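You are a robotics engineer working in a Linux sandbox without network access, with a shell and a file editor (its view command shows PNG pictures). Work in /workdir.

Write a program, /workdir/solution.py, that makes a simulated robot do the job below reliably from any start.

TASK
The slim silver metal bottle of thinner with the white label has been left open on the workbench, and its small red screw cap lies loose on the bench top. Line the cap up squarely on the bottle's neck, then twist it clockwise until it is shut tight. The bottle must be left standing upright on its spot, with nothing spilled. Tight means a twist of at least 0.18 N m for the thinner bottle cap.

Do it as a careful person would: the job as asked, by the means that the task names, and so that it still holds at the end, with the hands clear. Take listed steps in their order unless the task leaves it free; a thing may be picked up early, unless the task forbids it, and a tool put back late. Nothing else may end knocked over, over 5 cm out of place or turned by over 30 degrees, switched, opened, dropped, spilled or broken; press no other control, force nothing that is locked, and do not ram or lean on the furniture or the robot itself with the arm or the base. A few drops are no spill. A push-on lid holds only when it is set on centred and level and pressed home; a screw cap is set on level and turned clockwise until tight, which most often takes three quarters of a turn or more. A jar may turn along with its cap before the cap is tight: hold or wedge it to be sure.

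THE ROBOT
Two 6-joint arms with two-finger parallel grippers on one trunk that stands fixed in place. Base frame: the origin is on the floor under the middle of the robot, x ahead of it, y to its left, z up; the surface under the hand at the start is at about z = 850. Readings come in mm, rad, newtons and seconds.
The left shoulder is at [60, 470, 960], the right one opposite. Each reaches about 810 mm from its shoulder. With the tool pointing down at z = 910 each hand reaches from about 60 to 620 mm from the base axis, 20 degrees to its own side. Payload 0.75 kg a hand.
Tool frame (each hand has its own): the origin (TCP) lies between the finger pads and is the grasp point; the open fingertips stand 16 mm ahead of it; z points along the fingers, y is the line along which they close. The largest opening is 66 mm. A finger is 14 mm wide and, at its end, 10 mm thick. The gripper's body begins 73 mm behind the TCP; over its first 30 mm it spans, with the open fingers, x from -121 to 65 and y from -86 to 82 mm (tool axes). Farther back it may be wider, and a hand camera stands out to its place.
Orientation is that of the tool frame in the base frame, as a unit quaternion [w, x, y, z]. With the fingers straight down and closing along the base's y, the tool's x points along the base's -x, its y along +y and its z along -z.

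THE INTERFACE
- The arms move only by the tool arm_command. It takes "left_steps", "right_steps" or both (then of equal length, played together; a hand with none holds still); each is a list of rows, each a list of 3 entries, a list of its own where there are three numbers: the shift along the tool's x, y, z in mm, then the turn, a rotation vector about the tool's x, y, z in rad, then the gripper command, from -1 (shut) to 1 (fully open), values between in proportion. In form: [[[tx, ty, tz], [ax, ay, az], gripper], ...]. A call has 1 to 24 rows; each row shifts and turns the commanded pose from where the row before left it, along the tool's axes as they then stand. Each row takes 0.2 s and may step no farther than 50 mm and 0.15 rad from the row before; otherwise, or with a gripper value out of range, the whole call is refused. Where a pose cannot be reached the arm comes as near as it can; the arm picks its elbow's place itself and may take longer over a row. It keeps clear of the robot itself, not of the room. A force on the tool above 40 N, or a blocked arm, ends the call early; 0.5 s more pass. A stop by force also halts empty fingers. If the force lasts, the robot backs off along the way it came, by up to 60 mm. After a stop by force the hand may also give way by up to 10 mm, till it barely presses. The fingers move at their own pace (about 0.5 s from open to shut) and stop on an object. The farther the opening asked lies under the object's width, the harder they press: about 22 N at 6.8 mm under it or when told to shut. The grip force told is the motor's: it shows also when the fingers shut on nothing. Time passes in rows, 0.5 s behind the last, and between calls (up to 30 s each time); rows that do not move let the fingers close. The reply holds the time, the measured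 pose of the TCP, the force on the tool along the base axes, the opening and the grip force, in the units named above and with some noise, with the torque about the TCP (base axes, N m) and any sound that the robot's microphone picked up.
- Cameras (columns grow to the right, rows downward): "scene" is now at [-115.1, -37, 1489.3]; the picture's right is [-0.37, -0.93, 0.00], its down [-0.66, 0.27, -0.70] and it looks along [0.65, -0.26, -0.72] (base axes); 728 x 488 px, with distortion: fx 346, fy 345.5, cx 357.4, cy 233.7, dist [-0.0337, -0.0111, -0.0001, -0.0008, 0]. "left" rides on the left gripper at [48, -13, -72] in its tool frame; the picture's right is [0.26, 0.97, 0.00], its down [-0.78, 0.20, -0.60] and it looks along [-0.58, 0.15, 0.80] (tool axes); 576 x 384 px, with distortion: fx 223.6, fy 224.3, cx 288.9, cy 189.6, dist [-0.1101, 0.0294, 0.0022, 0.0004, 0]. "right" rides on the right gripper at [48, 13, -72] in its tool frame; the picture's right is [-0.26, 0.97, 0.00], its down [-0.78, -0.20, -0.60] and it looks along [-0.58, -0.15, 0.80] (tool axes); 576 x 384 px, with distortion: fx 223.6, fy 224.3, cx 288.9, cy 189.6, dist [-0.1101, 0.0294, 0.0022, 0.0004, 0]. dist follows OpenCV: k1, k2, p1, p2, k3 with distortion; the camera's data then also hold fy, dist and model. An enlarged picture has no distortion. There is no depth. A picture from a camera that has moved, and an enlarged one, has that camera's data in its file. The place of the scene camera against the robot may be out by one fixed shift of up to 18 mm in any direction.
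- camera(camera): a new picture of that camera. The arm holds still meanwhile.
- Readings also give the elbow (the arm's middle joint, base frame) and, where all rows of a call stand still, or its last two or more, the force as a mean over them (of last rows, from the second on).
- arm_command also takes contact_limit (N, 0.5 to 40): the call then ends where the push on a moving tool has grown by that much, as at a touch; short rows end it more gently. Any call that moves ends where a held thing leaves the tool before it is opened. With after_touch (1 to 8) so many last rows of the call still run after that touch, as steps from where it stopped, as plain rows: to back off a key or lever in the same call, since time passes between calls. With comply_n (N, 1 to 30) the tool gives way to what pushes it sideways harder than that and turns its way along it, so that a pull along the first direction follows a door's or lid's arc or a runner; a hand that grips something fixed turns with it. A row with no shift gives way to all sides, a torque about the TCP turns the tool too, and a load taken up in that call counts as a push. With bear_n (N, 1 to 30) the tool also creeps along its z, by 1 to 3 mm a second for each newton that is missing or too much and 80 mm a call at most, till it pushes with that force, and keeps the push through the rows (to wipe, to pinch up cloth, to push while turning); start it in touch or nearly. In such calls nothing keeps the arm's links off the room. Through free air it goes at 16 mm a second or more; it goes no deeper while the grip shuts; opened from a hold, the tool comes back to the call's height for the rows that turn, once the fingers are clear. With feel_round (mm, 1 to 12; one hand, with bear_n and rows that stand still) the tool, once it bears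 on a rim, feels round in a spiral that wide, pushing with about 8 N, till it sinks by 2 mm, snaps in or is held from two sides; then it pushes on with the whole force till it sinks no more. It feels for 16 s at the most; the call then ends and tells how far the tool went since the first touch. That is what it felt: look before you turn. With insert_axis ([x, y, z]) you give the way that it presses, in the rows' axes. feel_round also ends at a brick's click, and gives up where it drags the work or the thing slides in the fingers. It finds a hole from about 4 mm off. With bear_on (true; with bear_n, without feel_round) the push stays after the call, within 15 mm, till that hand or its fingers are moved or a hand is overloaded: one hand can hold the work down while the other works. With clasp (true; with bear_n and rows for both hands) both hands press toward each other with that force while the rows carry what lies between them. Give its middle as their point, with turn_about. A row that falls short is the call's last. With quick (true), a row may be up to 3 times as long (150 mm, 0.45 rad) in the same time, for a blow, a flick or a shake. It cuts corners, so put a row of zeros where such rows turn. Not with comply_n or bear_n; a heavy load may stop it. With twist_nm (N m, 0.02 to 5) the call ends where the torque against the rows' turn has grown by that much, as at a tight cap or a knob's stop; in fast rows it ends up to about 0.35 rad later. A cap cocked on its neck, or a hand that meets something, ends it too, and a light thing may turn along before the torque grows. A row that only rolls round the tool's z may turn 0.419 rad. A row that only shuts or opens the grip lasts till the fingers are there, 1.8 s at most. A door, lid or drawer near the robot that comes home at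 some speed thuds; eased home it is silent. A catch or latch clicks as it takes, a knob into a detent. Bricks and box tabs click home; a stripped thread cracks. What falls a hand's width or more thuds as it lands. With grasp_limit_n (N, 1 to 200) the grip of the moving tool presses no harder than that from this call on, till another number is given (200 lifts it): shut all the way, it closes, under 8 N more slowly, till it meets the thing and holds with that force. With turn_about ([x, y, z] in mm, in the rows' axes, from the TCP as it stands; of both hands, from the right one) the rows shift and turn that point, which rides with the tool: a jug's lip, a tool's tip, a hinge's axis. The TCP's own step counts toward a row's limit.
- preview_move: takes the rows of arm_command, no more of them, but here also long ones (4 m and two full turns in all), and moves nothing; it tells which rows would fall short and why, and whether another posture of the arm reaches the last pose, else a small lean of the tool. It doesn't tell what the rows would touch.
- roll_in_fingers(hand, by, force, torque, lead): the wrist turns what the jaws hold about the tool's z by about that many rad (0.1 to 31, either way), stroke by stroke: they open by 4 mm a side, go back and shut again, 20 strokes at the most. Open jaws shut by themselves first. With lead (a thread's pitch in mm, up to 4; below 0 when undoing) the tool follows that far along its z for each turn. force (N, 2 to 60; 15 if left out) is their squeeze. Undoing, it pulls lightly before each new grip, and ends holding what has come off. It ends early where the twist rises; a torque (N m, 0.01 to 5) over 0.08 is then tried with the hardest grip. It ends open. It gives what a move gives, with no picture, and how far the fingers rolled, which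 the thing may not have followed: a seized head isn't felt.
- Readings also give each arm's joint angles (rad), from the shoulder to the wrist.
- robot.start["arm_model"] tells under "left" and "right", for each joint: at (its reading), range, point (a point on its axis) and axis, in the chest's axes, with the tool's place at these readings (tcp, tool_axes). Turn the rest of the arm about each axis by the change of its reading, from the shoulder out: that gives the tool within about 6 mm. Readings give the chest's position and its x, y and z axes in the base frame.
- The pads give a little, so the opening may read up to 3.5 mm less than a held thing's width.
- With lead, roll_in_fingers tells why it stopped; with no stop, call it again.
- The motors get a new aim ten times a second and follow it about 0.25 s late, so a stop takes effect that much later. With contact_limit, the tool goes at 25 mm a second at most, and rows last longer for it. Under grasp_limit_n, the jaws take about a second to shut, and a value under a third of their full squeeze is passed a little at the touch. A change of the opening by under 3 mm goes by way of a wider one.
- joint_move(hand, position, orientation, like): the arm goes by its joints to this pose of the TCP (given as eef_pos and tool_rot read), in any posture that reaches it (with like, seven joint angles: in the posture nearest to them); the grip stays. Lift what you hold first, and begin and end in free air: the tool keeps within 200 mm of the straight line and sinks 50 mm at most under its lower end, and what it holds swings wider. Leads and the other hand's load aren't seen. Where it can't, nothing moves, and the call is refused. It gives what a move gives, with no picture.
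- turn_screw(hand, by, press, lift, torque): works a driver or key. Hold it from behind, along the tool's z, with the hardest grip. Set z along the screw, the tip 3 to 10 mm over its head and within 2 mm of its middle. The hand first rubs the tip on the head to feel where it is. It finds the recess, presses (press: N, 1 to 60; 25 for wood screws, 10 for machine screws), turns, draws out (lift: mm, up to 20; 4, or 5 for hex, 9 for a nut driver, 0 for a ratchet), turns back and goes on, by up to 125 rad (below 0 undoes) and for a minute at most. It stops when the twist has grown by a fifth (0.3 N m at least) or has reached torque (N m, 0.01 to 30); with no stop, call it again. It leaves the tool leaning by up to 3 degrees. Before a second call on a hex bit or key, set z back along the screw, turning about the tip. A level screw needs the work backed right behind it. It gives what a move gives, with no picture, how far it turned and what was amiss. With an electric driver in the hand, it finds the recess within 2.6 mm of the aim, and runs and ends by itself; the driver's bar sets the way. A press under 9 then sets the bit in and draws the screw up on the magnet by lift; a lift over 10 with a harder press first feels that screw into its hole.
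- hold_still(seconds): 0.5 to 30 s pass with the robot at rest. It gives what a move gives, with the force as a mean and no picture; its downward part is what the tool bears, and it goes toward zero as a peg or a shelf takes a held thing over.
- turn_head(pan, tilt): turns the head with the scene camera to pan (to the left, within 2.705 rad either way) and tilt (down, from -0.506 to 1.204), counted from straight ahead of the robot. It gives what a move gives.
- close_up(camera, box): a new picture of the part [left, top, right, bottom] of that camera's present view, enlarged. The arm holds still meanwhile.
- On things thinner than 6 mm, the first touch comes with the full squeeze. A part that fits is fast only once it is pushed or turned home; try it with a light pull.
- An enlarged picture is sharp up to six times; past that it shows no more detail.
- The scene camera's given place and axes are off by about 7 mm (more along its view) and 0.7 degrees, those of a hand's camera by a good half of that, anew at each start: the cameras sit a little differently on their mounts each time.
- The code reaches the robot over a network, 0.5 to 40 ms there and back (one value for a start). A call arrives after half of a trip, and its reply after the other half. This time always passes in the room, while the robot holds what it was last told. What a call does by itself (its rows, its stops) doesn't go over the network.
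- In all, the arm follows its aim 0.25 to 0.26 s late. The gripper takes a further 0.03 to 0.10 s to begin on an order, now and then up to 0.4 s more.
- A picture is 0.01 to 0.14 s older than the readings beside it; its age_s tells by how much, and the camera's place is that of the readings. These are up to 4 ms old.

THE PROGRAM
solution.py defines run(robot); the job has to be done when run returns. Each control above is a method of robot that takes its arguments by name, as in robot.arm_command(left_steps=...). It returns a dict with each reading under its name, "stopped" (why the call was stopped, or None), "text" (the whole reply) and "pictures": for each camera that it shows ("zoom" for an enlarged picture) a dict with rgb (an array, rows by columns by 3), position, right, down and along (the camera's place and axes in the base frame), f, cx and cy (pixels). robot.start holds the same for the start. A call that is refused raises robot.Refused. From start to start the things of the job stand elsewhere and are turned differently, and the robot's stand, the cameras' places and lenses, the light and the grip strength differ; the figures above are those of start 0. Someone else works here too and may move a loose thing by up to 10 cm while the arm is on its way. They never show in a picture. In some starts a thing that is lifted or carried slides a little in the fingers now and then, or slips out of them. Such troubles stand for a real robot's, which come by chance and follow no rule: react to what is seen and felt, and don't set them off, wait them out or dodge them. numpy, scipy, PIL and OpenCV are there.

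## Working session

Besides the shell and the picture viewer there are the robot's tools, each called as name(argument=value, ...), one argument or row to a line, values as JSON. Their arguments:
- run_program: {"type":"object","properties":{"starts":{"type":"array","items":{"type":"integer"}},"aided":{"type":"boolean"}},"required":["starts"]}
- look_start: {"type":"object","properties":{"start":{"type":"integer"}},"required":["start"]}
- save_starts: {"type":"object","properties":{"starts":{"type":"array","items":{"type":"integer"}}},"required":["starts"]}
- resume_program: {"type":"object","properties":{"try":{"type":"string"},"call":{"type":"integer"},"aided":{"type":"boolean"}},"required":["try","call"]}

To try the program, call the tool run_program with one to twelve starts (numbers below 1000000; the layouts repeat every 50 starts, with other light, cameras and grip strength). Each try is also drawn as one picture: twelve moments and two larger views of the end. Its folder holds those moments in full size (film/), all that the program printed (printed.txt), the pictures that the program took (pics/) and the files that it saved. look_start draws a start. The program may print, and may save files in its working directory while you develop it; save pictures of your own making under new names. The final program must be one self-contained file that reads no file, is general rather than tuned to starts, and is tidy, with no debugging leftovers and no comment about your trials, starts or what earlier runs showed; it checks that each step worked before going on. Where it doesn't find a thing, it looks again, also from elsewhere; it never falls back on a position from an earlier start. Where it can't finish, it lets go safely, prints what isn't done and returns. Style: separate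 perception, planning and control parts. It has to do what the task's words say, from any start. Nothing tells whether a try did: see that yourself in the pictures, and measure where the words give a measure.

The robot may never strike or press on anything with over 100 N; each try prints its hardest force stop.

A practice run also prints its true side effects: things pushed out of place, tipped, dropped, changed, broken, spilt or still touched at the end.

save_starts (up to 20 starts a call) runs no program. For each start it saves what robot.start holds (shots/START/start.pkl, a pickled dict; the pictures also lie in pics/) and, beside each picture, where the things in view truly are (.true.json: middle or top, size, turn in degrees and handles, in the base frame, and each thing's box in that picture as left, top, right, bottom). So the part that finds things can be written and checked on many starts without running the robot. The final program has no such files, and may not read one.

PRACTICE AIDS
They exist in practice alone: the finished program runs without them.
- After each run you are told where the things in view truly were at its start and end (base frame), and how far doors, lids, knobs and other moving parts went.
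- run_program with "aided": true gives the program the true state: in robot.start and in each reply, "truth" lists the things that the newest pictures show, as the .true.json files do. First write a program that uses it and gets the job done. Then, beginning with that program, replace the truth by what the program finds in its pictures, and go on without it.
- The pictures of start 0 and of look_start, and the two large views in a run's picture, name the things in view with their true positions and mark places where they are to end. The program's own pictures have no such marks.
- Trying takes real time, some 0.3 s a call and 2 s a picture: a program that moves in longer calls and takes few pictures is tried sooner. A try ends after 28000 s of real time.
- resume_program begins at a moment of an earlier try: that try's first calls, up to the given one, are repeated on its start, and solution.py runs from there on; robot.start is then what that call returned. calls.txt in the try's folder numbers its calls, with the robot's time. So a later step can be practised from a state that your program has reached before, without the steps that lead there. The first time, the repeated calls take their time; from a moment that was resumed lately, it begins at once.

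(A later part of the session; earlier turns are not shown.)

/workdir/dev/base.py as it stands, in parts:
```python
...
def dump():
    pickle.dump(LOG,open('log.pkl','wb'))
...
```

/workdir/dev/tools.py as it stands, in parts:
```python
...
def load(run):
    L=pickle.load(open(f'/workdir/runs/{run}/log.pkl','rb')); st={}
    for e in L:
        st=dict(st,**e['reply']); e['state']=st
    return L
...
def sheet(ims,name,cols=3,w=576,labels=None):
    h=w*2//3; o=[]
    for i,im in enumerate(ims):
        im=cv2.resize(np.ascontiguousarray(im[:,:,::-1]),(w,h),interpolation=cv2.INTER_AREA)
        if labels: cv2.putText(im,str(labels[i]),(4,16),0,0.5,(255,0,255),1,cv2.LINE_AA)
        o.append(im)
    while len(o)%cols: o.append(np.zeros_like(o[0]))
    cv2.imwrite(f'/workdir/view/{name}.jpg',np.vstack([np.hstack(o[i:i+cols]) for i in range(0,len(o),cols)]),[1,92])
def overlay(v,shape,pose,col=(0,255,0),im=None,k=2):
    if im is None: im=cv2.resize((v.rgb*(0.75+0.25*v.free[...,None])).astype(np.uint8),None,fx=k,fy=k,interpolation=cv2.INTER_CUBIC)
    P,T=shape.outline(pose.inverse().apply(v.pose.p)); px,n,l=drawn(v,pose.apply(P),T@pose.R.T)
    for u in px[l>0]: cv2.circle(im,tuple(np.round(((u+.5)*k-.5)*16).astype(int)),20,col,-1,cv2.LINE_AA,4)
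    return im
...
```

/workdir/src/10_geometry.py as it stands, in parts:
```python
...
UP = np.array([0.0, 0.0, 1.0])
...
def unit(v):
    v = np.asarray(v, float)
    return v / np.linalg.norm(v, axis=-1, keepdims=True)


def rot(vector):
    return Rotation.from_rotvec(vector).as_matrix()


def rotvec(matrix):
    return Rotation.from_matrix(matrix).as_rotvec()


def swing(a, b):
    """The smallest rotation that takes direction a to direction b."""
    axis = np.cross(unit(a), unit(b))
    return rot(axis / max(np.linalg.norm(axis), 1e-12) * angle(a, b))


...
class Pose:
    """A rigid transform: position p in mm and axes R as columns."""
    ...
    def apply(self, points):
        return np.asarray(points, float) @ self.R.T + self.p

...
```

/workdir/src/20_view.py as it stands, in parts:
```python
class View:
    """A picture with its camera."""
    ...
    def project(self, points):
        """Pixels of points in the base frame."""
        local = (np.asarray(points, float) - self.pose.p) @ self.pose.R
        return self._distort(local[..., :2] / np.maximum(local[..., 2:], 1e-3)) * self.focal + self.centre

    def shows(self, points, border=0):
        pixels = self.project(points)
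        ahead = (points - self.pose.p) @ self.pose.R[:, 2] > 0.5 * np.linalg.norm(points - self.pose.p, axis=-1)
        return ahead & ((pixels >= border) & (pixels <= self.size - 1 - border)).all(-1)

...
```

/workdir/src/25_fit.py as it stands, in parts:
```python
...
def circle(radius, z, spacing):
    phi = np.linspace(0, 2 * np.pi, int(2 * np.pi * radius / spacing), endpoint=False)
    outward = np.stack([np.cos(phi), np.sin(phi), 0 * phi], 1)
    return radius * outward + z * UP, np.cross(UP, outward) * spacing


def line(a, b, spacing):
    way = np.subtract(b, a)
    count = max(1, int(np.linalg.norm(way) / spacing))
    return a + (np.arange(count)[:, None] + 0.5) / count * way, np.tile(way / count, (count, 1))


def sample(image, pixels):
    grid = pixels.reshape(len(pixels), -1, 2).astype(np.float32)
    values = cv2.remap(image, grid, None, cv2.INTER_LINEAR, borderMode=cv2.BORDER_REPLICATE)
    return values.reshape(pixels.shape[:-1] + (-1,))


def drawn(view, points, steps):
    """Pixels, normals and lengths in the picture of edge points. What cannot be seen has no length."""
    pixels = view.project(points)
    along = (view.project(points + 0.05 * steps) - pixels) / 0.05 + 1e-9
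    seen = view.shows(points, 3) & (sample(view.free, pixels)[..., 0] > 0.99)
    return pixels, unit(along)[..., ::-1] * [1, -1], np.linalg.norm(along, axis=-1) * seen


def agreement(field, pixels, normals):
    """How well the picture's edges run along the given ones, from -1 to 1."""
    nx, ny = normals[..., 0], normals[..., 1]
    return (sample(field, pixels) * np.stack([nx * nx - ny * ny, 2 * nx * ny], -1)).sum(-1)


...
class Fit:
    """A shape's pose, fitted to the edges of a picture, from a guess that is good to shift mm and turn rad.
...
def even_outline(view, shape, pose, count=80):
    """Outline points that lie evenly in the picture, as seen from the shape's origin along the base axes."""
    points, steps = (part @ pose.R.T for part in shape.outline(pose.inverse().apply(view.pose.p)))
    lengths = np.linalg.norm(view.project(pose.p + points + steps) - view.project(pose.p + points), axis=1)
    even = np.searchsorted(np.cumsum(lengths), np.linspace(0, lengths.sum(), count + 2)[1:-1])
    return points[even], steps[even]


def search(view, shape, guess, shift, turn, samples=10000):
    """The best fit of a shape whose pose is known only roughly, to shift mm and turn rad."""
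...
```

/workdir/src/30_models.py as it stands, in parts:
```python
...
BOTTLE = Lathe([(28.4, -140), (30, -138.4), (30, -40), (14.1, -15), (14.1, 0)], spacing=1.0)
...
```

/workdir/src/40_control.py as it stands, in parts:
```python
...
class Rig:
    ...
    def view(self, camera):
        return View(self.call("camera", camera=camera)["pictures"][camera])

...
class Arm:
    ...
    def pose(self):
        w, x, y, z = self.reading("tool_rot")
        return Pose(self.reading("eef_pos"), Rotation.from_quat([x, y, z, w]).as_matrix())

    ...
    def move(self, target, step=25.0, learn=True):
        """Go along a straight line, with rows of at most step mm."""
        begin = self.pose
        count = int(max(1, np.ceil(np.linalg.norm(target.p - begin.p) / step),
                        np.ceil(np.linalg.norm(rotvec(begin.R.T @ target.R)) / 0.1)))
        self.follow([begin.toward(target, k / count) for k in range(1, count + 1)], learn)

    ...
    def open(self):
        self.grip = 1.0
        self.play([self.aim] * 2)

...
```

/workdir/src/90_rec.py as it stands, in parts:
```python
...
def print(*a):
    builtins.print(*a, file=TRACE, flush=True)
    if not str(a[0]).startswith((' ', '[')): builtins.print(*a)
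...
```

```bash
cd /workdir && cat > dev/bl.py <<'E'
exec(open('/workdir/dev/tools.py').read())
def bview(r):
    p=dict(r['pic']); p['rgb']=cv2.imdecode(p['rgb'],1); v=View(p); f=r['fit']
    v.pose=Pose(*f['cam']); v.free=cv2.imdecode(f['free'],0).astype(np.float32); return v
def mouth(r): return np.array(r['truth']['thinner bottle']['centre'])+[0,0,70]
E
cat > dev/label.py <<'E'
exec(open('/workdir/dev/bl.py').read())
B=pickle.load(open('/workdir/dev/bench.pkl','rb'))
bad=[]
for run in sorted({r['run'] for r in B}):
    R=[r for r in B if r['run']==run and r['cam']=='right']
    off=np.array([r['fit']['pose'][0]-mouth(r) for r in R]); z0=np.percentile(off[:,2],20)
    good=(np.abs(off[:,2]-z0)<3)&np.array([r['fit']['support']>0.58 for r in R])
    tool_p=np.array([r['tool']['right'][0] for r in R])
    for j,r in enumerate(R):
        if good[j]: r['label']=r['fit']['pose']; continue
        d=np.linalg.norm(tool_p-tool_p[j],axis=1)+1e9*~good; n=d.argmin()
        g=Pose(mouth(r)+off[n],R[n]['fit']['pose'][1]); v=bview(r); sh=globals()[r['fit']['shape']]
        f=max([Fit(v,sh,g,2.0,0.015,(6,4,3,2,2)),search(v,sh,g,2.0,0.015,2000)],key=lambda f:f.support)
        r['label']=(f.pose.p,f.pose.R); err=r['fit']['pose'][0]-f.pose.p
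        if np.linalg.norm(err)>4:
            print(run,r['i'],r['tag'][-30:],r['fit']['shape'],'false sup %.2f true %.2f'%(r['fit']['support'],f.support),err,f.pose.p-g.p)
            im=overlay(v,sh,Pose(*r['fit']['pose']),(255,0,0)); bad.append((overlay(v,sh,f.pose,(0,255,0),im),f"{run} {r['i']}"))
pickle.dump(B,open('/workdir/dev/bench.pkl','wb'))
pick=bad[::max(1,len(bad)//16)][:16]
sheet([b[0] for b in pick],'a',4,480,[b[1] for b in pick])
E
python3 dev/label.py
```

```text
018_start3 15 se_bottle/hold_bottle/take/see BOTTLE false sup 0.68 true 0.74 [-4.34 -6.89 -1.5 ] [-0.08 -0.45 -5.3 ]
018_start3 17 se_bottle/hold_bottle/take/see BOTTLE false sup 0.73 true 0.71 [-2.36 -2.87 -2.62] [-1.37  1.7  -4.23]
018_start3 156 return_bottle/carry/travel/see CLOSED_BOTTLE false sup 0.40 true 0.76 [11.61  8.05 24.  ] [ 0.51 -0.29 -0.14]
019_start1 17 se_bottle/hold_bottle/take/see BOTTLE false sup 0.68 true 0.69 [22.49 14.25  8.16] [ 0.69 -1.38 -2.64]
019_start1 19 se_bottle/hold_bottle/take/see BOTTLE false sup 0.61 true 0.71 [20.68 10.07 13.71] [ 2.94 -1.73 -1.45]
019_start1 24 /hold_bottle/take/close_in/see BOTTLE false sup 0.68 true 0.70 [12.26  5.95  7.74] [ 1.6  -0.59 -0.26]
019_start1 28 /hold_bottle/take/close_in/see BOTTLE false sup 0.66 true 0.75 [10.62  3.52 11.  ] [ 0.4  -0.35 -0.58]
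019_start1 30 /hold_bottle/take/close_in/see BOTTLE false sup 0.69 true 0.70 [3.56 1.17 4.17] [-0.2   0.59 -0.33]
019_start1 34 /hold_bottle/take/close_in/see BOTTLE false sup 0.65 true 0.70 [2.9  0.22 3.88] [-0.4   0.55 -0.31]
019_start1 65 close_bottle/carry/travel/see BOTTLE false sup 0.46 true 0.74 [ 5.31 -0.04 26.41] [-1.65  1.14 -0.62]
019_start1 78 close_bottle/carry/travel/see BOTTLE false sup 0.49 true 0.82 [ 2.09 -0.18 14.93] [0.42 0.27 0.11]
019_start1 108 lose_bottle/carry/close_in/see BOTTLE false sup 0.63 true 0.63 [2.41 1.24 5.07] [-0.06 -0.95 -0.07]
019_start1 166 return_bottle/see CLOSED_BOTTLE false sup 0.68 true 0.72 [2.9  2.51 8.11] [ 0.41 -0.72  0.25]
019_start1 168 return_bottle/carry/travel/see CLOSED_BOTTLE false sup 0.68 true 0.71 [1.99 1.21 4.9 ] [ 0.76 -0.64  0.43]
019_start1 170 return_bottle/carry/travel/see CLOSED_BOTTLE false sup 0.72 true 0.81 [2.66 1.64 5.26] [ 1.64 -1.63  0.32]
019_start1 177 turn_bottle/carry/set_down/see CLOSED_BOTTLE false sup 0.72 true 0.78 [2.08 1.84 5.11] [-0.17  0.11  0.  ]
019_start1 184 return_bottle/carry/travel/see CLOSED_BOTTLE false sup 0.47 true 0.79 [ 5.31  0.99 33.35] [-0.19  0.51  0.44]
019_start12 91 close_bottle/carry/travel/see BOTTLE false sup 0.53 true 0.77 [11.37  2.57 23.  ] [-1.63  0.43  0.09]
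019_start12 95 lose_bottle/carry/set_down/see BOTTLE false sup 0.60 true 0.77 [ 8.13  1.8  12.05] [-0.38  0.47  0.2 ]
019_start12 97 lose_bottle/carry/close_in/see BOTTLE false sup 0.61 true 0.73 [ 6.87  4.68 12.83] [-1.1   0.65  0.22]
019_start12 100 lose_bottle/carry/close_in/see BOTTLE false sup 0.61 true 0.77 [ 8.02  4.27 14.14] [ 0.17 -0.69 -0.26]
019_start12 102 close_bottle/carry/travel/see BOTTLE false sup 0.65 true 0.79 [7.87 2.07 8.18] [ 0.05 -0.3  -0.31]
019_start12 104 close_bottle/carry/travel/see BOTTLE false sup 0.64 true 0.76 [6.9  2.32 7.88] [ 1.55 -0.92 -0.28]
019_start12 106 close_bottle/carry/travel/see BOTTLE false sup 0.62 true 0.76 [6.58 2.74 7.98] [ 1.14  0.16 -0.5 ]
019_start12 108 close_bottle/carry/travel/see BOTTLE false sup 0.62 true 0.74 [6.56 3.04 8.04] [ 2.24  1.1  -0.28]
019_start12 115 lose_bottle/carry/set_down/see BOTTLE false sup 0.62 true 0.73 [ 6.72  5.03 10.28] [ 1.94  0.89 -0.3 ]
019_start12 119 lose_bottle/carry/close_in/see BOTTLE false sup 0.62 true 0.67 [5.46 4.2  9.62] [ 1.85  0.72 -0.23]
019_start12 122 lose_bottle/carry/close_in/see BOTTLE false sup 0.65 true 0.75 [6.39 2.89 9.23] [ 2.11  0.59 -0.19]
019_start12 184 return_bottle/see CLOSED_BOTTLE false sup 0.64 true 0.77 [ 6.97  2.9  14.4 ] [ 1.79  1.27 -0.32]
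019_start12 186 return_bottle/carry/travel/see CLOSED_BOTTLE false sup 0.63 true 0.78 [ 7.61  3.46 15.14] [1.66 2.14 0.05]
019_start12 188 return_bottle/carry/travel/see CLOSED_BOTTLE false sup 0.62 true 0.79 [ 7.03  2.78 14.71] [ 0.81  1.01 -0.57]
019_start12 190 return_bottle/carry/travel/see CLOSED_BOTTLE false sup 0.62 true 0.78 [ 9.8   2.89 16.62] [-0.87  0.07 -0.09]
019_start12 192 return_bottle/carry/travel/see CLOSED_BOTTLE false sup 0.61 true 0.78 [ 6.31  1.65 13.98] [-2.39  0.27 -0.24]
019_start36 17 se_bottle/hold_bottle/take/see BOTTLE false sup 0.54 true 0.70 [20.75 44.21 15.61] [-0.21 -0.56 -0.17]
019_start36 19 se_bottle/hold_bottle/take/see BOTTLE false sup 0.55 true 0.72 [23.65 41.15 27.88] [0.13 0.89 0.84]
019_start36 24 /hold_bottle/take/close_in/see BOTTLE false sup 0.44 true 0.68 [19.81 37.38 33.42] [-0.   -0.85  0.62]
019_start36 128 lose_bottle/carry/set_down/see BOTTLE false sup 0.67 true 0.64 [22.15 12.9   5.88] [ 0.31 -0.9  -0.02]
019_start36 132 lose_bottle/carry/close_in/see BOTTLE false sup 0.61 true 0.70 [8.99 3.76 9.05] [-0.1  -0.35  0.12]
019_start36 135 lose_bottle/carry/close_in/see BOTTLE false sup 0.64 true 0.75 [12.15  4.29 13.21] [ 1.42 -1.35  0.37]
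019_start36 137 close_bottle/carry/travel/see BOTTLE false sup 0.64 true 0.72 [12.76  4.83 16.45] [1.9  0.43 0.22]
019_start36 139 close_bottle/carry/travel/see BOTTLE false sup 0.65 true 0.68 [12.69  5.02 17.79] [ 2.03 -1.01 -0.05]
019_start36 146 lose_bottle/carry/set_down/see BOTTLE false sup 0.67 true 0.72 [11.77  4.87 15.4 ] [ 0.37 -0.24  0.19]
019_start36 150 lose_bottle/carry/close_in/see BOTTLE false sup 0.65 true 0.69 [15.06  8.17 17.55] [-0.53 -0.    0.22]
019_start36 153 lose_bottle/carry/close_in/see BOTTLE false sup 0.62 true 0.73 [19.63  8.71 22.03] [ 1.51  0.34 -0.54]
019_start36 215 return_bottle/see CLOSED_BOTTLE false sup 0.61 true 0.81 [20.01  8.98 22.21] [ 0.45 -0.41  0.71]
019_start36 217 return_bottle/carry/travel/see CLOSED_BOTTLE false sup 0.61 true 0.78 [20.44  9.62 22.73] [ 0.92 -0.59  0.33]
019_start36 219 return_bottle/carry/travel/see CLOSED_BOTTLE false sup 0.58 true 0.76 [20.19  8.96 21.8 ] [1.05 0.29 0.37]
019_start36 221 return_bottle/carry/travel/see CLOSED_BOTTLE false sup 0.58 true 0.74 [20.15  8.92 22.27] [ 0.97 -1.48  0.28]
019_start36 228 turn_bottle/carry/set_down/see CLOSED_BOTTLE false sup 0.59 true 0.74 [16.32  8.39 20.43] [-0.36  0.08  0.48]
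019_start36 231 turn_bottle/carry/close_in/see CLOSED_BOTTLE false sup 0.61 true 0.76 [14.97  6.67 25.18] [-0.99 -0.68  0.49]
019_start36 234 turn_bottle/carry/close_in/see CLOSED_BOTTLE false sup 0.61 true 0.80 [17.14  9.22 31.06] [-0.27 -0.52  0.49]
019_start4 17 se_bottle/hold_bottle/take/see BOTTLE false sup 0.83 true 0.75 [22.17 15.4   9.49] [ 0.48 -0.06  0.15]
019_start4 20 se_bottle/hold_bottle/take/see BOTTLE false sup 0.77 true 0.75 [18.02 13.91 13.09] [0.35 0.12 0.05]
019_start4 22 /hold_bottle/take/close_in/see BOTTLE false sup 0.66 true 0.65 [12.48  8.64 12.38] [0.12 0.12 0.26]
019_start5 21 /hold_bottle/take/close_in/see BOTTLE false sup 0.75 true 0.76 [1.32 3.81 2.5 ] [ 0.44 -0.23  1.04]
019_start6 19 se_bottle/hold_bottle/take/see BOTTLE false sup 0.70 true 0.75 [15.1  16.47  7.88] [-1.49 -0.08 -1.29]
019_start6 88 close_bottle/carry/travel/see BOTTLE false sup 0.39 true 0.77 [ 0.81 -0.3  15.78] [-0.24  0.82  0.37]
019_start6 101 close_bottle/carry/travel/see BOTTLE false sup 0.43 true 0.76 [ 2.68  4.18 18.06] [-0.91  0.44 -0.21]
```

View /workdir/view/a.jpg

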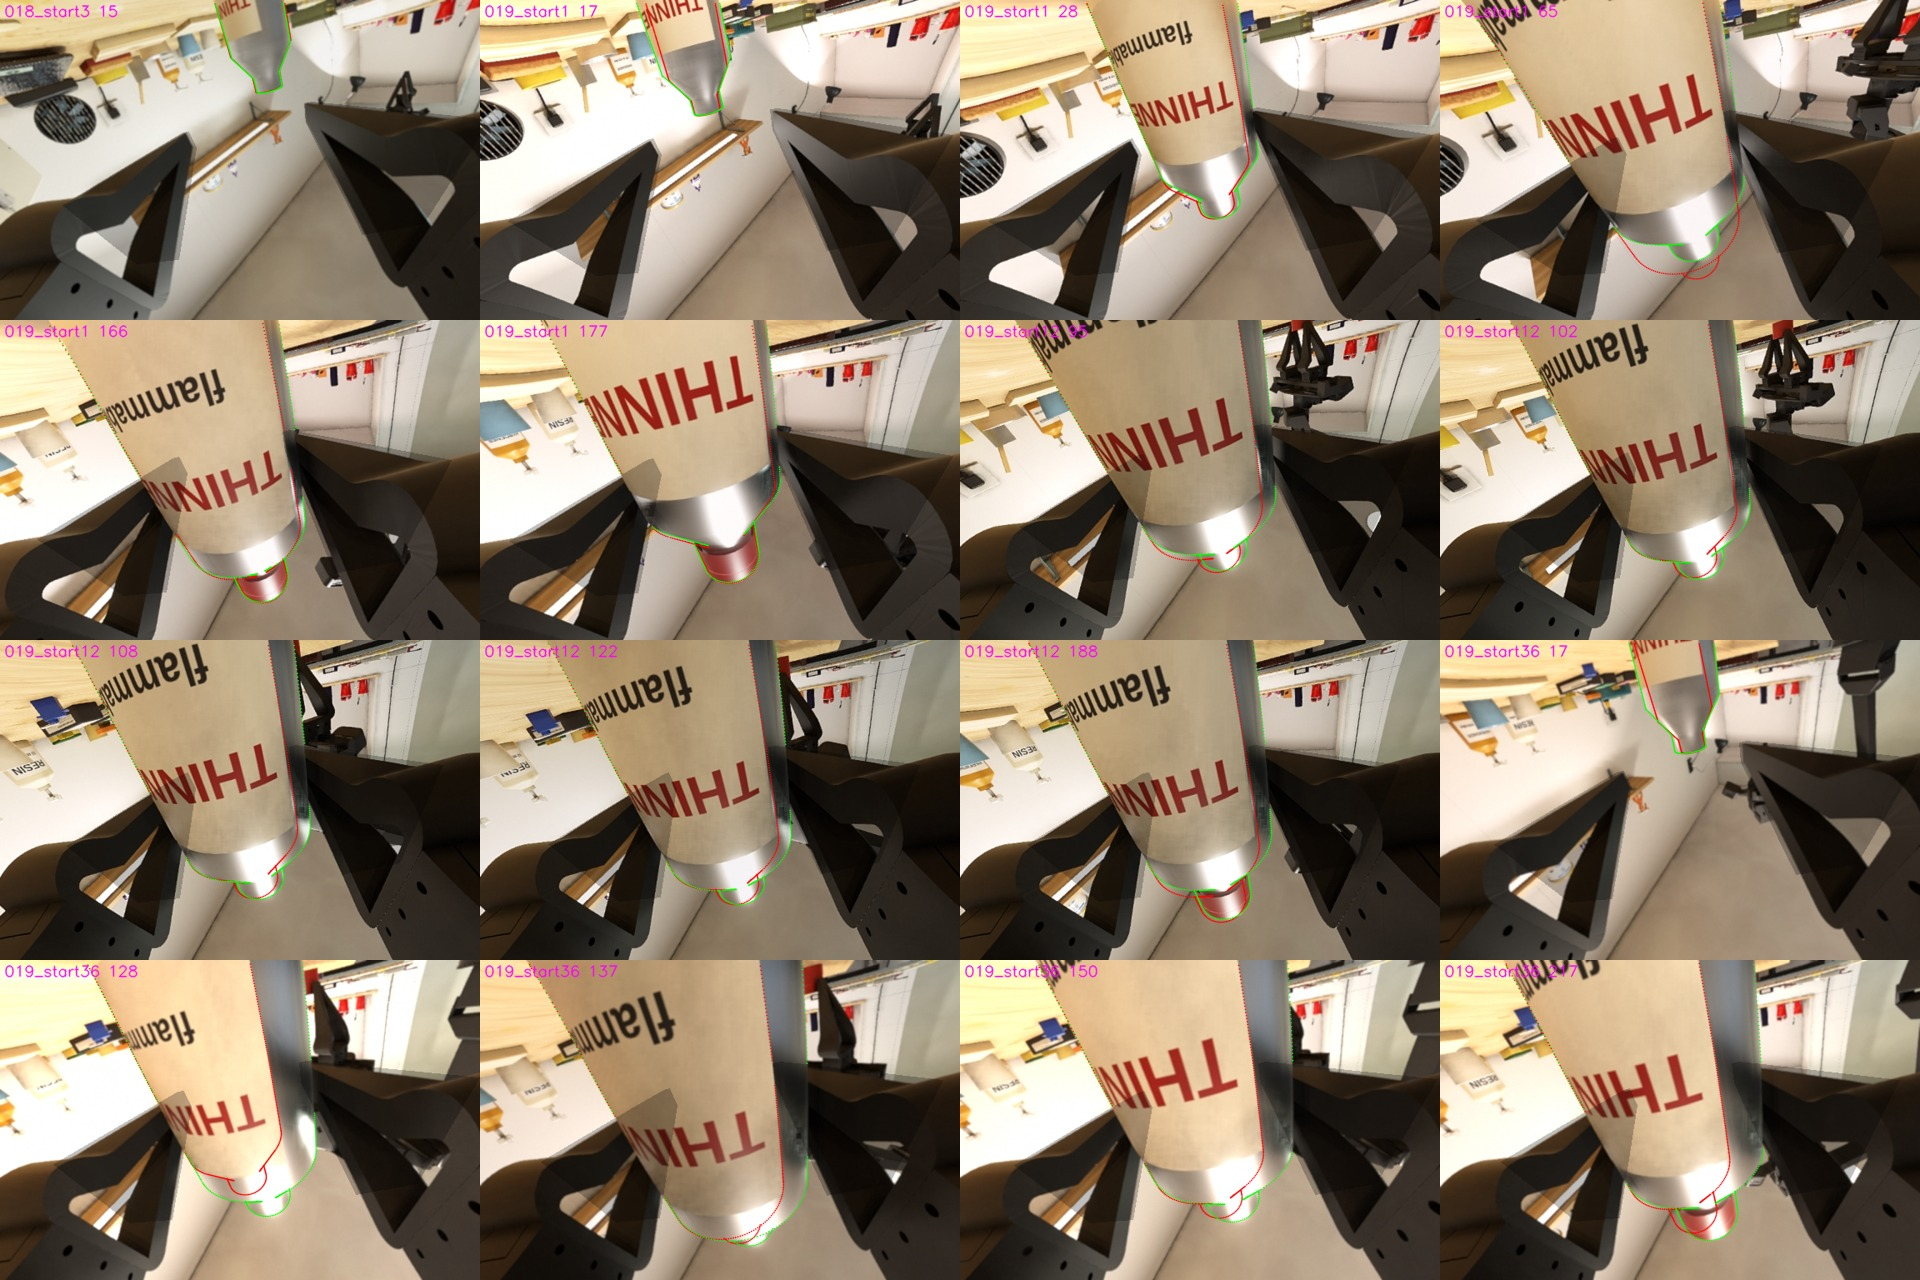

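```bash
cd /workdir && cat > dev/an9.py <<'E'
exec(open('/workdir/dev/bl.py').read())
B=pickle.load(open('/workdir/dev/bench.pkl','rb'))
ims=[]
for run in sorted({r['run'] for r in B}):
    R=[r for r in B if r['run']==run and r['cam']=='right' and 'close_in' in r['tag']]
    r=R[0]; v=bview(r); P=Pose(*r['label']); yaw=np.radians(r['truth']['thinner bottle']['yaw'])
    phi=np.radians(np.arange(-180,180,1.0))+yaw; z=np.arange(-30,-140,-0.5)
    pts=np.stack(np.broadcast_arrays(30*np.cos(phi)[None],30*np.sin(phi)[None],z[:,None]),-1)
    W=Pose(P.p,swing(UP,P.R[:,2])); w=W.apply(pts); n=W.apply(pts*[1,1,0])-W.p
    vis=(((v.pose.p-w)*n).sum(-1)>0)&v.shows(w)
    im=(sample(v.rgb,v.project(w))*vis[...,None]).astype(np.uint8)
    for zz in (-40,-50,-60,-120,-130): cv2.line(im,(0,int((-30-zz)*2)),(12,int((-30-zz)*2)),(0,255,0))
    for a in range(0,360,45): cv2.line(im,(a,0),(a,6),(0,255,0))
    ims.append(cv2.resize(im,(540,360)))
sheet(ims,'a',4,450)
E
python3 dev/an9.py
```

```text
(no output)
```

View /workdir/view/a.jpg

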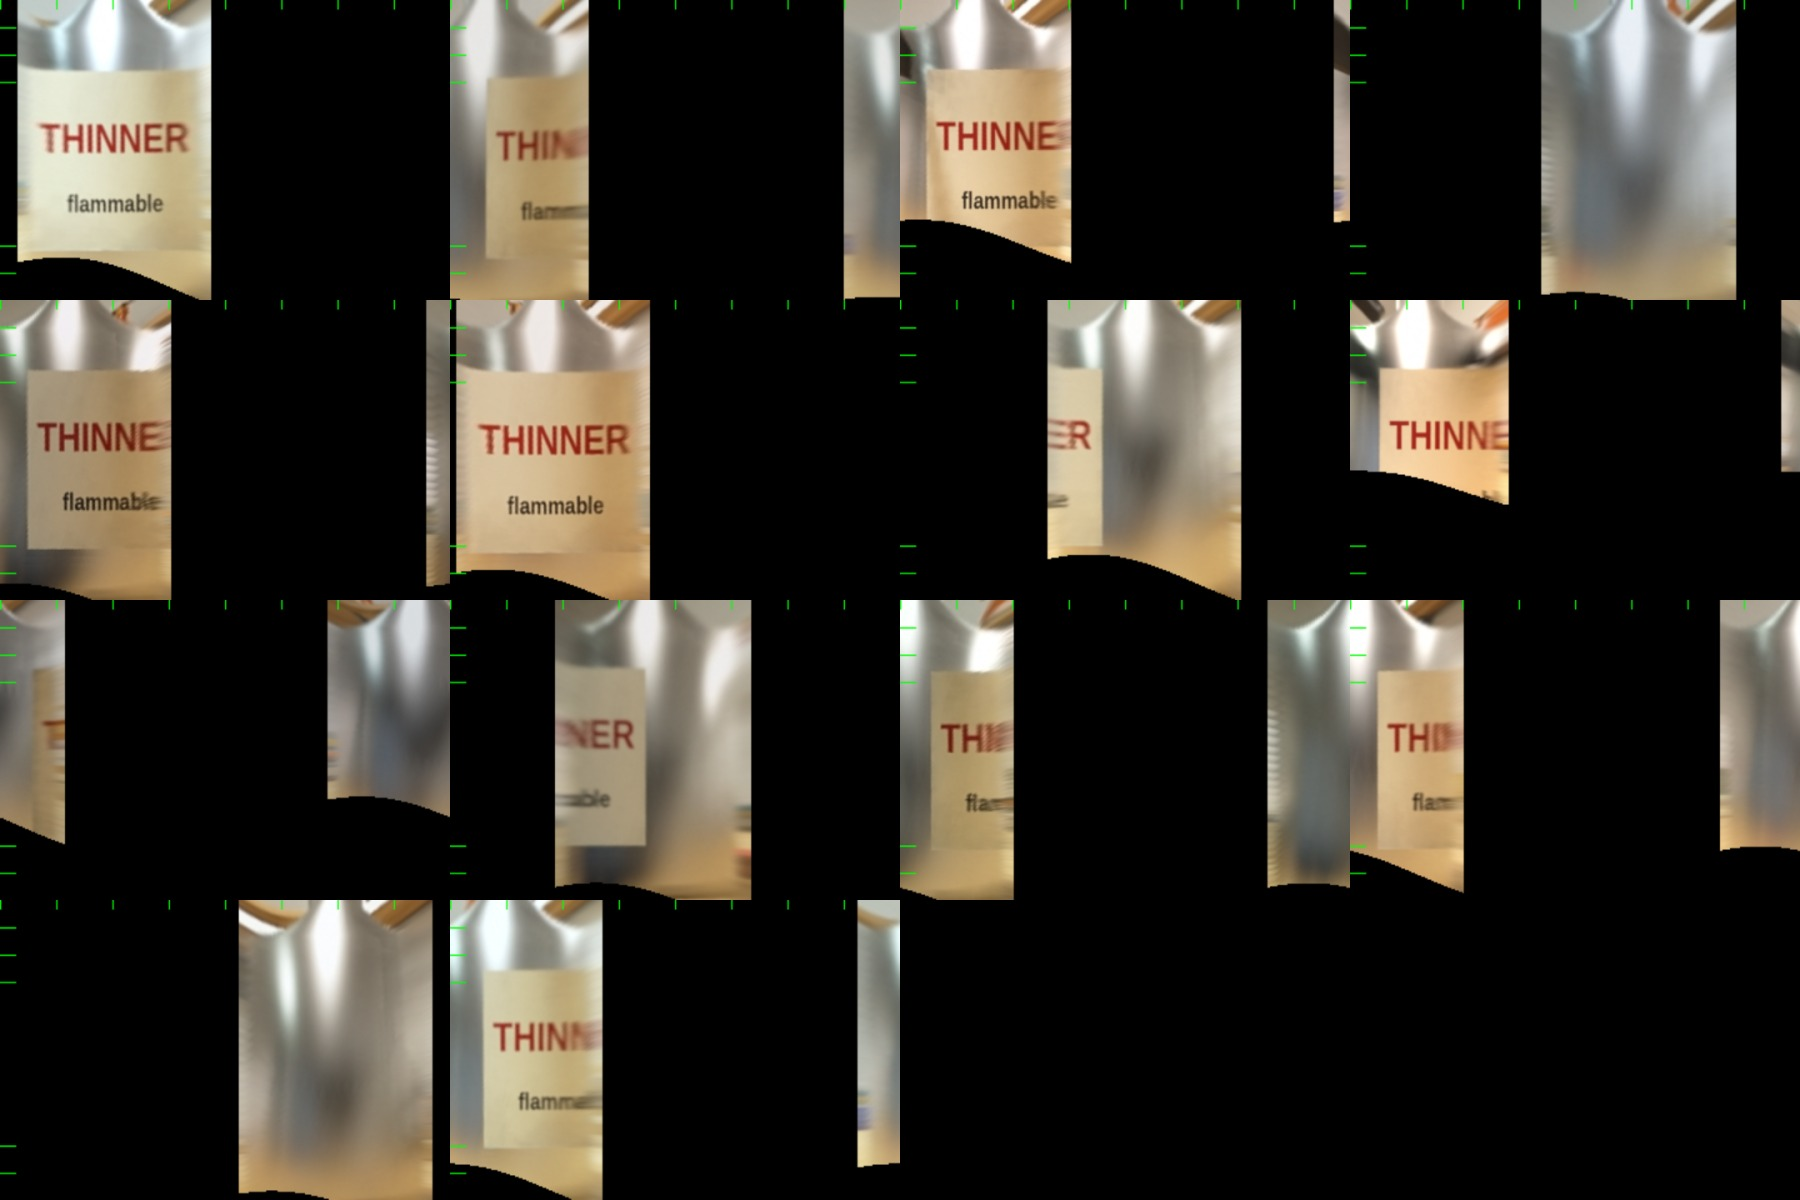

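```bash
cd /workdir && cat > dev/new1.py <<'E'
SHARP=float(os.environ.get('SHARP',0))
def field(self, blur):
    if blur not in self._fields:
        smooth = cv2.GaussianBlur(self.tones, (0, 0), 1.0)
        gx, gy = (cv2.Sobel(smooth, cv2.CV_32F, *order) / 8 for order in ((1, 0), (0, 1)))
        xx, xy, yy = (gx * gx).sum(2), (gx * gy).sum(2), (gy * gy).sum(2)
        field = np.stack([xx - yy, 2 * xy], -1) / (xx + yy + 0.02 ** 2)[..., None]
        if SHARP:
            m=np.sqrt(xx+yy); phi=0.5*np.arctan2(2*xy,xx-yy)
            X,Y=np.meshgrid(np.arange(m.shape[1],dtype=np.float32),np.arange(m.shape[0],dtype=np.float32))
            side=[cv2.remap(m,X+s*np.cos(phi),Y+s*np.sin(phi),cv2.INTER_LINEAR,borderMode=cv2.BORDER_REPLICATE) for s in(-SHARP,SHARP)]
            field=field*np.clip(2*(1-0.5*(side[0]+side[1])/(m+1e-4)),0,1)[...,None]
        self._fields[blur] = cv2.GaussianBlur(field, (0, 0), blur)
    return self._fields[blur]
View.field=field

def label_edges():
    parts=[]
    for z in (-55.5,-120):
        p,s=circle(30,z,2.0); k=p[:,0]>30*np.cos(1.18); parts.append((p[k],s[k]))
    for phi in (-1.18,1.18):
        parts.append(line(*[np.array([30*np.cos(phi),30*np.sin(phi),z]) for z in(-55.5,-120)],3.0))
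    return tuple(map(np.vstack,zip(*parts)))
LABEL=label_edges()
A0=float(os.environ.get('A0',0.35))
def label_evidence(view,pose):
    turns=(pose.R@rot(np.arange(0,2*np.pi,0.03)[:,None]*UP)).transpose(0,2,1)
    points=LABEL[0]@turns+pose.p
    pixels,normals,lengths=drawn(view,points,LABEL[1]@turns)
    facing=(unit(view.pose.p-points)*((LABEL[0]*[1,1,0])@turns)).sum(-1)>0.25*30
    return float(((agreement(view.field(0.6),pixels,normals)-A0)*lengths*facing).sum(1).max())

def candidates(view, shape, guess, shift, turn, samples=10000, count=8):
    points, steps = even_outline(view, shape, guess)
    spread = np.r_[np.broadcast_to(shift, 3), np.broadcast_to(turn, 3)]
    random = np.random.default_rng(0)
    moves = random.normal(size=(samples, 6)) * spread
    for blur, apart, keep, scatter in ((4.0, 3.0, 60, 0.25), (2.5, 2.5, 30, 0.1), (1.5, 2.5, count, 0.0)):
        turns = rot(moves[:, 3:]).transpose(0, 2, 1)
        pixels, normals, lengths = drawn(view, points @ turns + (guess.p + moves[:, :3])[:, None], steps @ turns)
        scores = (agreement(view.field(blur), pixels, normals) * (lengths > 0)).mean(1)
        rest, chosen = np.argsort(-scores)[:1500], []
        while len(rest) and len(chosen) < keep:
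            k=rest[0]; chosen.append(k)
            away = np.abs(((pixels[rest] - pixels[k]) * normals[k]).sum(-1)) @ (lengths[k]>0) / max(1,(lengths[k]>0).sum())
            rest = rest[away > apart]
        moves = moves[chosen]
        if scatter:
            moves = np.repeat(moves, 40, 0) + random.normal(size=(40 * len(moves), 6)) * spread * scatter
    starts = [Pose(guess.p + move[:3], rot(move[3:]) @ guess.R) for move in moves]
    return [Fit(view, shape, guess, shift, turn, (5, 3, 2, 2), start) for start in starts]+[Fit(view, shape, guess, shift, turn)]
E
cat > dev/ev1.py <<'E'
import os,time
exec(open('/workdir/dev/bl.py').read()); exec(open('/workdir/dev/new1.py').read())
B=pickle.load(open('/workdir/dev/bench.pkl','rb'))
R=[r for r in B if r['cam']=='right']
rng=np.random.default_rng(1); out=[]; t0=time.time()
for n,r in enumerate(R):
    lab=Pose(*r['label']); wrong=np.linalg.norm(r['fit']['pose'][0]-lab.p)>4
    far=r['tag'].endswith('take/see')
    if not(far or (wrong and n%2==0) or n%12==0): continue
    v=bview(r); sh=globals()[r['fit']['shape']]
    if far and r['fit']['shift']==14: g=Pose(*r['fit']['guess']); shift,turn=(16,16,6),0.04
    elif far: g=Pose(lab.p+rng.normal(size=3)*[6,6,4],lab.R); shift,turn=(8,8,5),0.03
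    else: g=Pose(lab.p+rng.normal(size=3)*4,rot(rng.normal(size=3)*0.015)@lab.R); shift,turn=6.0,0.025
    C=candidates(v,sh,g,shift,turn,8000)
    C=[dict(p=f.pose.p,err=f.pose.p-lab.p,sup=f.support,len=f.length,lab=label_evidence(v,f.pose),chi=float((((f.pose.p-g.p)/shift)**2).sum()+((rotvec(f.pose.R@g.R.T)[:2]/turn)**2).sum())) for f in C]
    out.append(dict(run=r['run'],i=r['i'],far=far,C=C))
print(len(out),(time.time()-t0)/len(out))
pickle.dump(out,open(sys.argv[1],'wb'))
E
cat > dev/sc1.py <<'E'
import pickle,sys,numpy as np
np.set_printoptions(precision=1,suppress=True)
O=pickle.load(open(sys.argv[1],'rb')); A0=float(sys.argv[2])
for name,m in dict(old=lambda c:c['sup']*np.sqrt(c['len'])*20,llr=lambda c:(c['sup']-A0)*c['len'],lab=lambda c:(c['sup']-A0)*c['len']+c['lab'],labchi=lambda c:(c['sup']-A0)*c['len']+c['lab']-2*c['chi']).items():
    bad=[];marg=[];miss=0
    for o in O:
        ok=[np.linalg.norm(c['err'])<(7 if o['far'] else 4) for c in o['C']]; s=np.array([m(c) for c in o['C']]); ok=np.array(ok)
        if not ok.any(): miss+=1
        elif (~ok).any(): marg.append(s[ok].max()-s[~ok].max())
        if not ok[s.argmax()]: bad.append((o['run'][4:],o['i'],o['C'][s.argmax()]['err']))
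    print(name,'bad',len(bad),'miss',miss,'margin pct',np.percentile(marg,[0,2,5,10,25,50]),bad[:6])
T=[max([c['sup'] for c in o['C'] if np.linalg.norm(c['err'])<5],default=0) for o in O]
F=[max([c['sup'] for c in o['C'] if np.linalg.norm(c['err'])>10],default=0) for o in O]
print('true sup',100*np.percentile(T,[2,10,50,90]),'false',100*np.percentile(F,[50,90,98]))
E
export OMP_NUM_THREADS=1 OPENBLAS_NUM_THREADS=1
(SHARP=0 python3 dev/ev1.py /tmp/e0.pkl & SHARP=3 A0=0.25 python3 dev/ev1.py /tmp/e1.pkl; wait); python3 dev/sc1.py /tmp/e0.pkl 0.35;  python3 dev/sc1.py /tmp/e1.pkl 0.25
```

```text
82 3.9298338831924813
82 4.0952087175555345
old bad 15 miss 10 margin pct [-226.1 -166.4  -15.7    1.5   18.2   46.4] [('start0', 83, array([-0.1,  4.8,  7.6])), ('start1', 24, array([8.3, 4.2, 6.3])), ('start1', 30, array([3. , 0.7, 3.4])), ('start1', 108, array([2.4, 1.2, 4.9])), ('start1', 202, array([3.4, 1.1, 8. ])), ('start12', 95, array([7.9, 1.9, 7.7]))]
llr bad 15 miss 10 margin pct [-283.4 -212.3  -16.5    1.8   18.7   49.9] [('start0', 83, array([-0.1,  4.8,  7.6])), ('start1', 24, array([8.3, 4.2, 6.3])), ('start1', 30, array([3. , 0.7, 3.4])), ('start1', 108, array([2.4, 1.2, 4.9])), ('start1', 202, array([3.4, 1.1, 8. ])), ('start12', 95, array([7.9, 1.9, 7.7]))]
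lab bad 16 miss 10 margin pct [-214.4 -119.2  -12.8   13.5   36.3   95. ] [('start0', 83, array([-0.1,  4.8,  7.6])), ('start3', 21, array([-1.7, -2.7, -4.3])), ('start1', 30, array([3. , 0.7, 3.4])), ('start1', 108, array([2.4, 1.2, 4.9])), ('start1', 202, array([3.4, 1.1, 8. ])), ('start12', 95, array([7.9, 1.9, 7.7]))]
labchi bad 15 miss 10 margin pct [-215.7 -123.6  -10.7   18.    39.7  101.5] [('start0', 83, array([-0.1,  4.8,  7.6])), ('start3', 21, array([-1.7, -2.7, -4.3])), ('start1', 30, array([3. , 0.7, 3.4])), ('start1', 108, array([2.4, 1.2, 4.9])), ('start1', 202, array([3.4, 1.1, 8. ])), ('start12', 95, array([7.9, 1.9, 7.7]))]
true sup [ 0.  20.8 71.8 78.8] false [57.8 68.5 74.7]
old bad 15 miss 10 margin pct [-179.5  -62.6  -24.9    5.4   34.    65.4] [('start3', 21, array([-1.7, -2.7, -4.3])), ('start1', 24, array([9.7, 4.7, 6.6])), ('start1', 168, array([2.9, 2.4, 7.7])), ('start12', 95, array([5.3, 1.4, 6.5])), ('start12', 108, array([9.3, 3.7, 8.9])), ('start12', 119, array([8.1, 3.8, 9.5]))]
llr bad 15 miss 10 margin pct [-229.7  -81.2  -29.7    6.1   40.6   71.7] [('start3', 21, array([-1.7, -2.7, -4.3])), ('start1', 24, array([9.7, 4.7, 6.6])), ('start1', 168, array([2.9, 2.4, 7.7])), ('start12', 95, array([5.3, 1.4, 6.5])), ('start12', 108, array([9.3, 3.7, 8.9])), ('start12', 119, array([8.1, 3.8, 9.5]))]
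lab bad 12 miss 10 margin pct [-163.4    1.4   20.6   41.3   67.5  107.6] [('start3', 21, array([-1.7, -2.7, -4.3])), ('start1', 24, array([2.8, 1.5, 2.7])), ('start1', 168, array([1.8, 1.1, 4.9])), ('start12', 95, array([5.3, 1.4, 6.5])), ('start12', 108, array([6.1, 2.4, 7.5])), ('start12', 119, array([8.1, 3.8, 9.5]))]
labchi bad 12 miss 10 margin pct [-160.9    5.4   30.8   50.1   74.2  113. ] [('start3', 21, array([-1.7, -2.7, -4.3])), ('start1', 24, array([2.8, 1.5, 2.7])), ('start1', 168, array([1.8, 1.1, 4.9])), ('start12', 95, array([5.3, 1.4, 6.5])), ('start12', 108, array([6.1, 2.4, 7.5])), ('start12', 119, array([8.1, 3.8, 9.5]))]
true sup [ 0.  17.2 62.  69.3] false [45.6 58.5 63.2]
```

```bash
cd /workdir && cat > dev/prof.py <<'E'
import os,time,cProfile,pstats
exec(open('/workdir/dev/bl.py').read()); exec(open('/workdir/dev/new1.py').read())
B=pickle.load(open('/workdir/dev/bench.pkl','rb'))
R=[r for r in B if r['cam']=='right'][:6]
def go():
    for r in R:
        v=bview(r); C=candidates(v,BOTTLE,Pose(*r['label']),6.0,0.02,8000); [label_evidence(v,f.pose) for f in C]
cProfile.run('go()','/tmp/p'); pstats.Stats('/tmp/p').sort_stats('tottime').print_stats(14)
E
OMP_NUM_THREADS=1 python3 dev/prof.py | tail -22; python3 - <<'E'
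import pickle,numpy as np
np.set_printoptions(precision=1,suppress=True)
for fn,A0 in(('/tmp/e0.pkl',.35),('/tmp/e1.pkl',.25)):
  print(fn)
  for o in pickle.load(open(fn,'rb')):
    s=np.array([(c['sup']-A0)*c['len']+c['lab']-2*c['chi'] for c in o['C']]); e=np.array([np.linalg.norm(c['err']) for c in o['C']])
    if o['far']: 
        m=s.max()-s[e>8].max() if (e>8).any() else 999
        if m<40 or e[s.argmax()]>4: print(o['run'],o['i'],o['C'][s.argmax()]['err'],'margin %.0f'%m,'sup %.2f'%o['C'][s.argmax()]['sup'])
E
```

```text
         392831 function calls (392829 primitive calls) in 19.399 seconds

   Ordered by: internal time
   List reduced from 201 to 14 due to restriction <14>

   ncalls  tottime  percall  cumtime  percall filename:lineno(function)
     1302    3.160    0.002    3.478    0.003 /workdir/src/20_view.py:28(_distort)
     5962    2.841    0.000    2.841    0.000 {method 'reduce' of 'numpy.ufunc' objects}
     1302    2.666    0.002    6.147    0.005 /workdir/src/20_view.py:36(project)
      288    1.649    0.006    2.067    0.007 /workdir/src/25_fit.py:12(hides)
        6    1.242    0.207   17.275    2.879 <string>:33(candidates)
      708    0.715    0.001    0.715    0.001 {remap}
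      354    0.689    0.002    3.243    0.009 /workdir/src/20_view.py:41(shows)
      354    0.563    0.002    9.034    0.026 /workdir/src/25_fit.py:77(drawn)
      228    0.520    0.002    1.909    0.008 /workdir/src/25_fit.py:91(nearest_edges)
      288    0.346    0.001    3.260    0.011 /workdir/src/25_fit.py:19(outline)
      288    0.324    0.001    0.324    0.001 {built-in method numpy._core._multiarray_umath.interp}
      126    0.270    0.002    0.766    0.006 /workdir/src/25_fit.py:85(agreement)


/tmp/e0.pkl
018_start3 15 [-2.7 -3.9 -0.7] margin 75 sup 0.72
019_start1 17 [4.8 3.7 2.5] margin 43 sup 0.78
019_start1 19 [ 0.1  0.  -0. ] margin 38 sup 0.72
019_start11 18 [2.8 3.5 1.8] margin 20 sup 0.76
019_start11 20 [1.2 1.5 1. ] margin 26 sup 0.74
019_start2 18 [3.9 2.2 2.9] margin 57 sup 0.74
019_start36 17 [3.4 8.7 2.7] margin 0 sup 0.68
019_start4 17 [2.4 1.7 1. ] margin 1 sup 0.79
019_start4 20 [1.7 1.2 1.4] margin 33 sup 0.78
019_start7 17 [-0.1 -0.1 -0. ] margin 25 sup 0.84
019_start7 19 [-0.2 -0.2 -0.2] margin 36 sup 0.73
019_start8 17 [-0.2 -0.2 -0.1] margin 27 sup 0.75
/tmp/e1.pkl
018_start3 15 [-2.8 -4.2 -0.7] margin 113 sup 0.63
019_start1 17 [4.3 3.3 2.3] margin 31 sup 0.53
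019_start2 18 [3.8 2.1 2.8] margin 65 sup 0.51
019_start7 17 [-3.2 -2.5 -1.8] margin 49 sup 0.74
```

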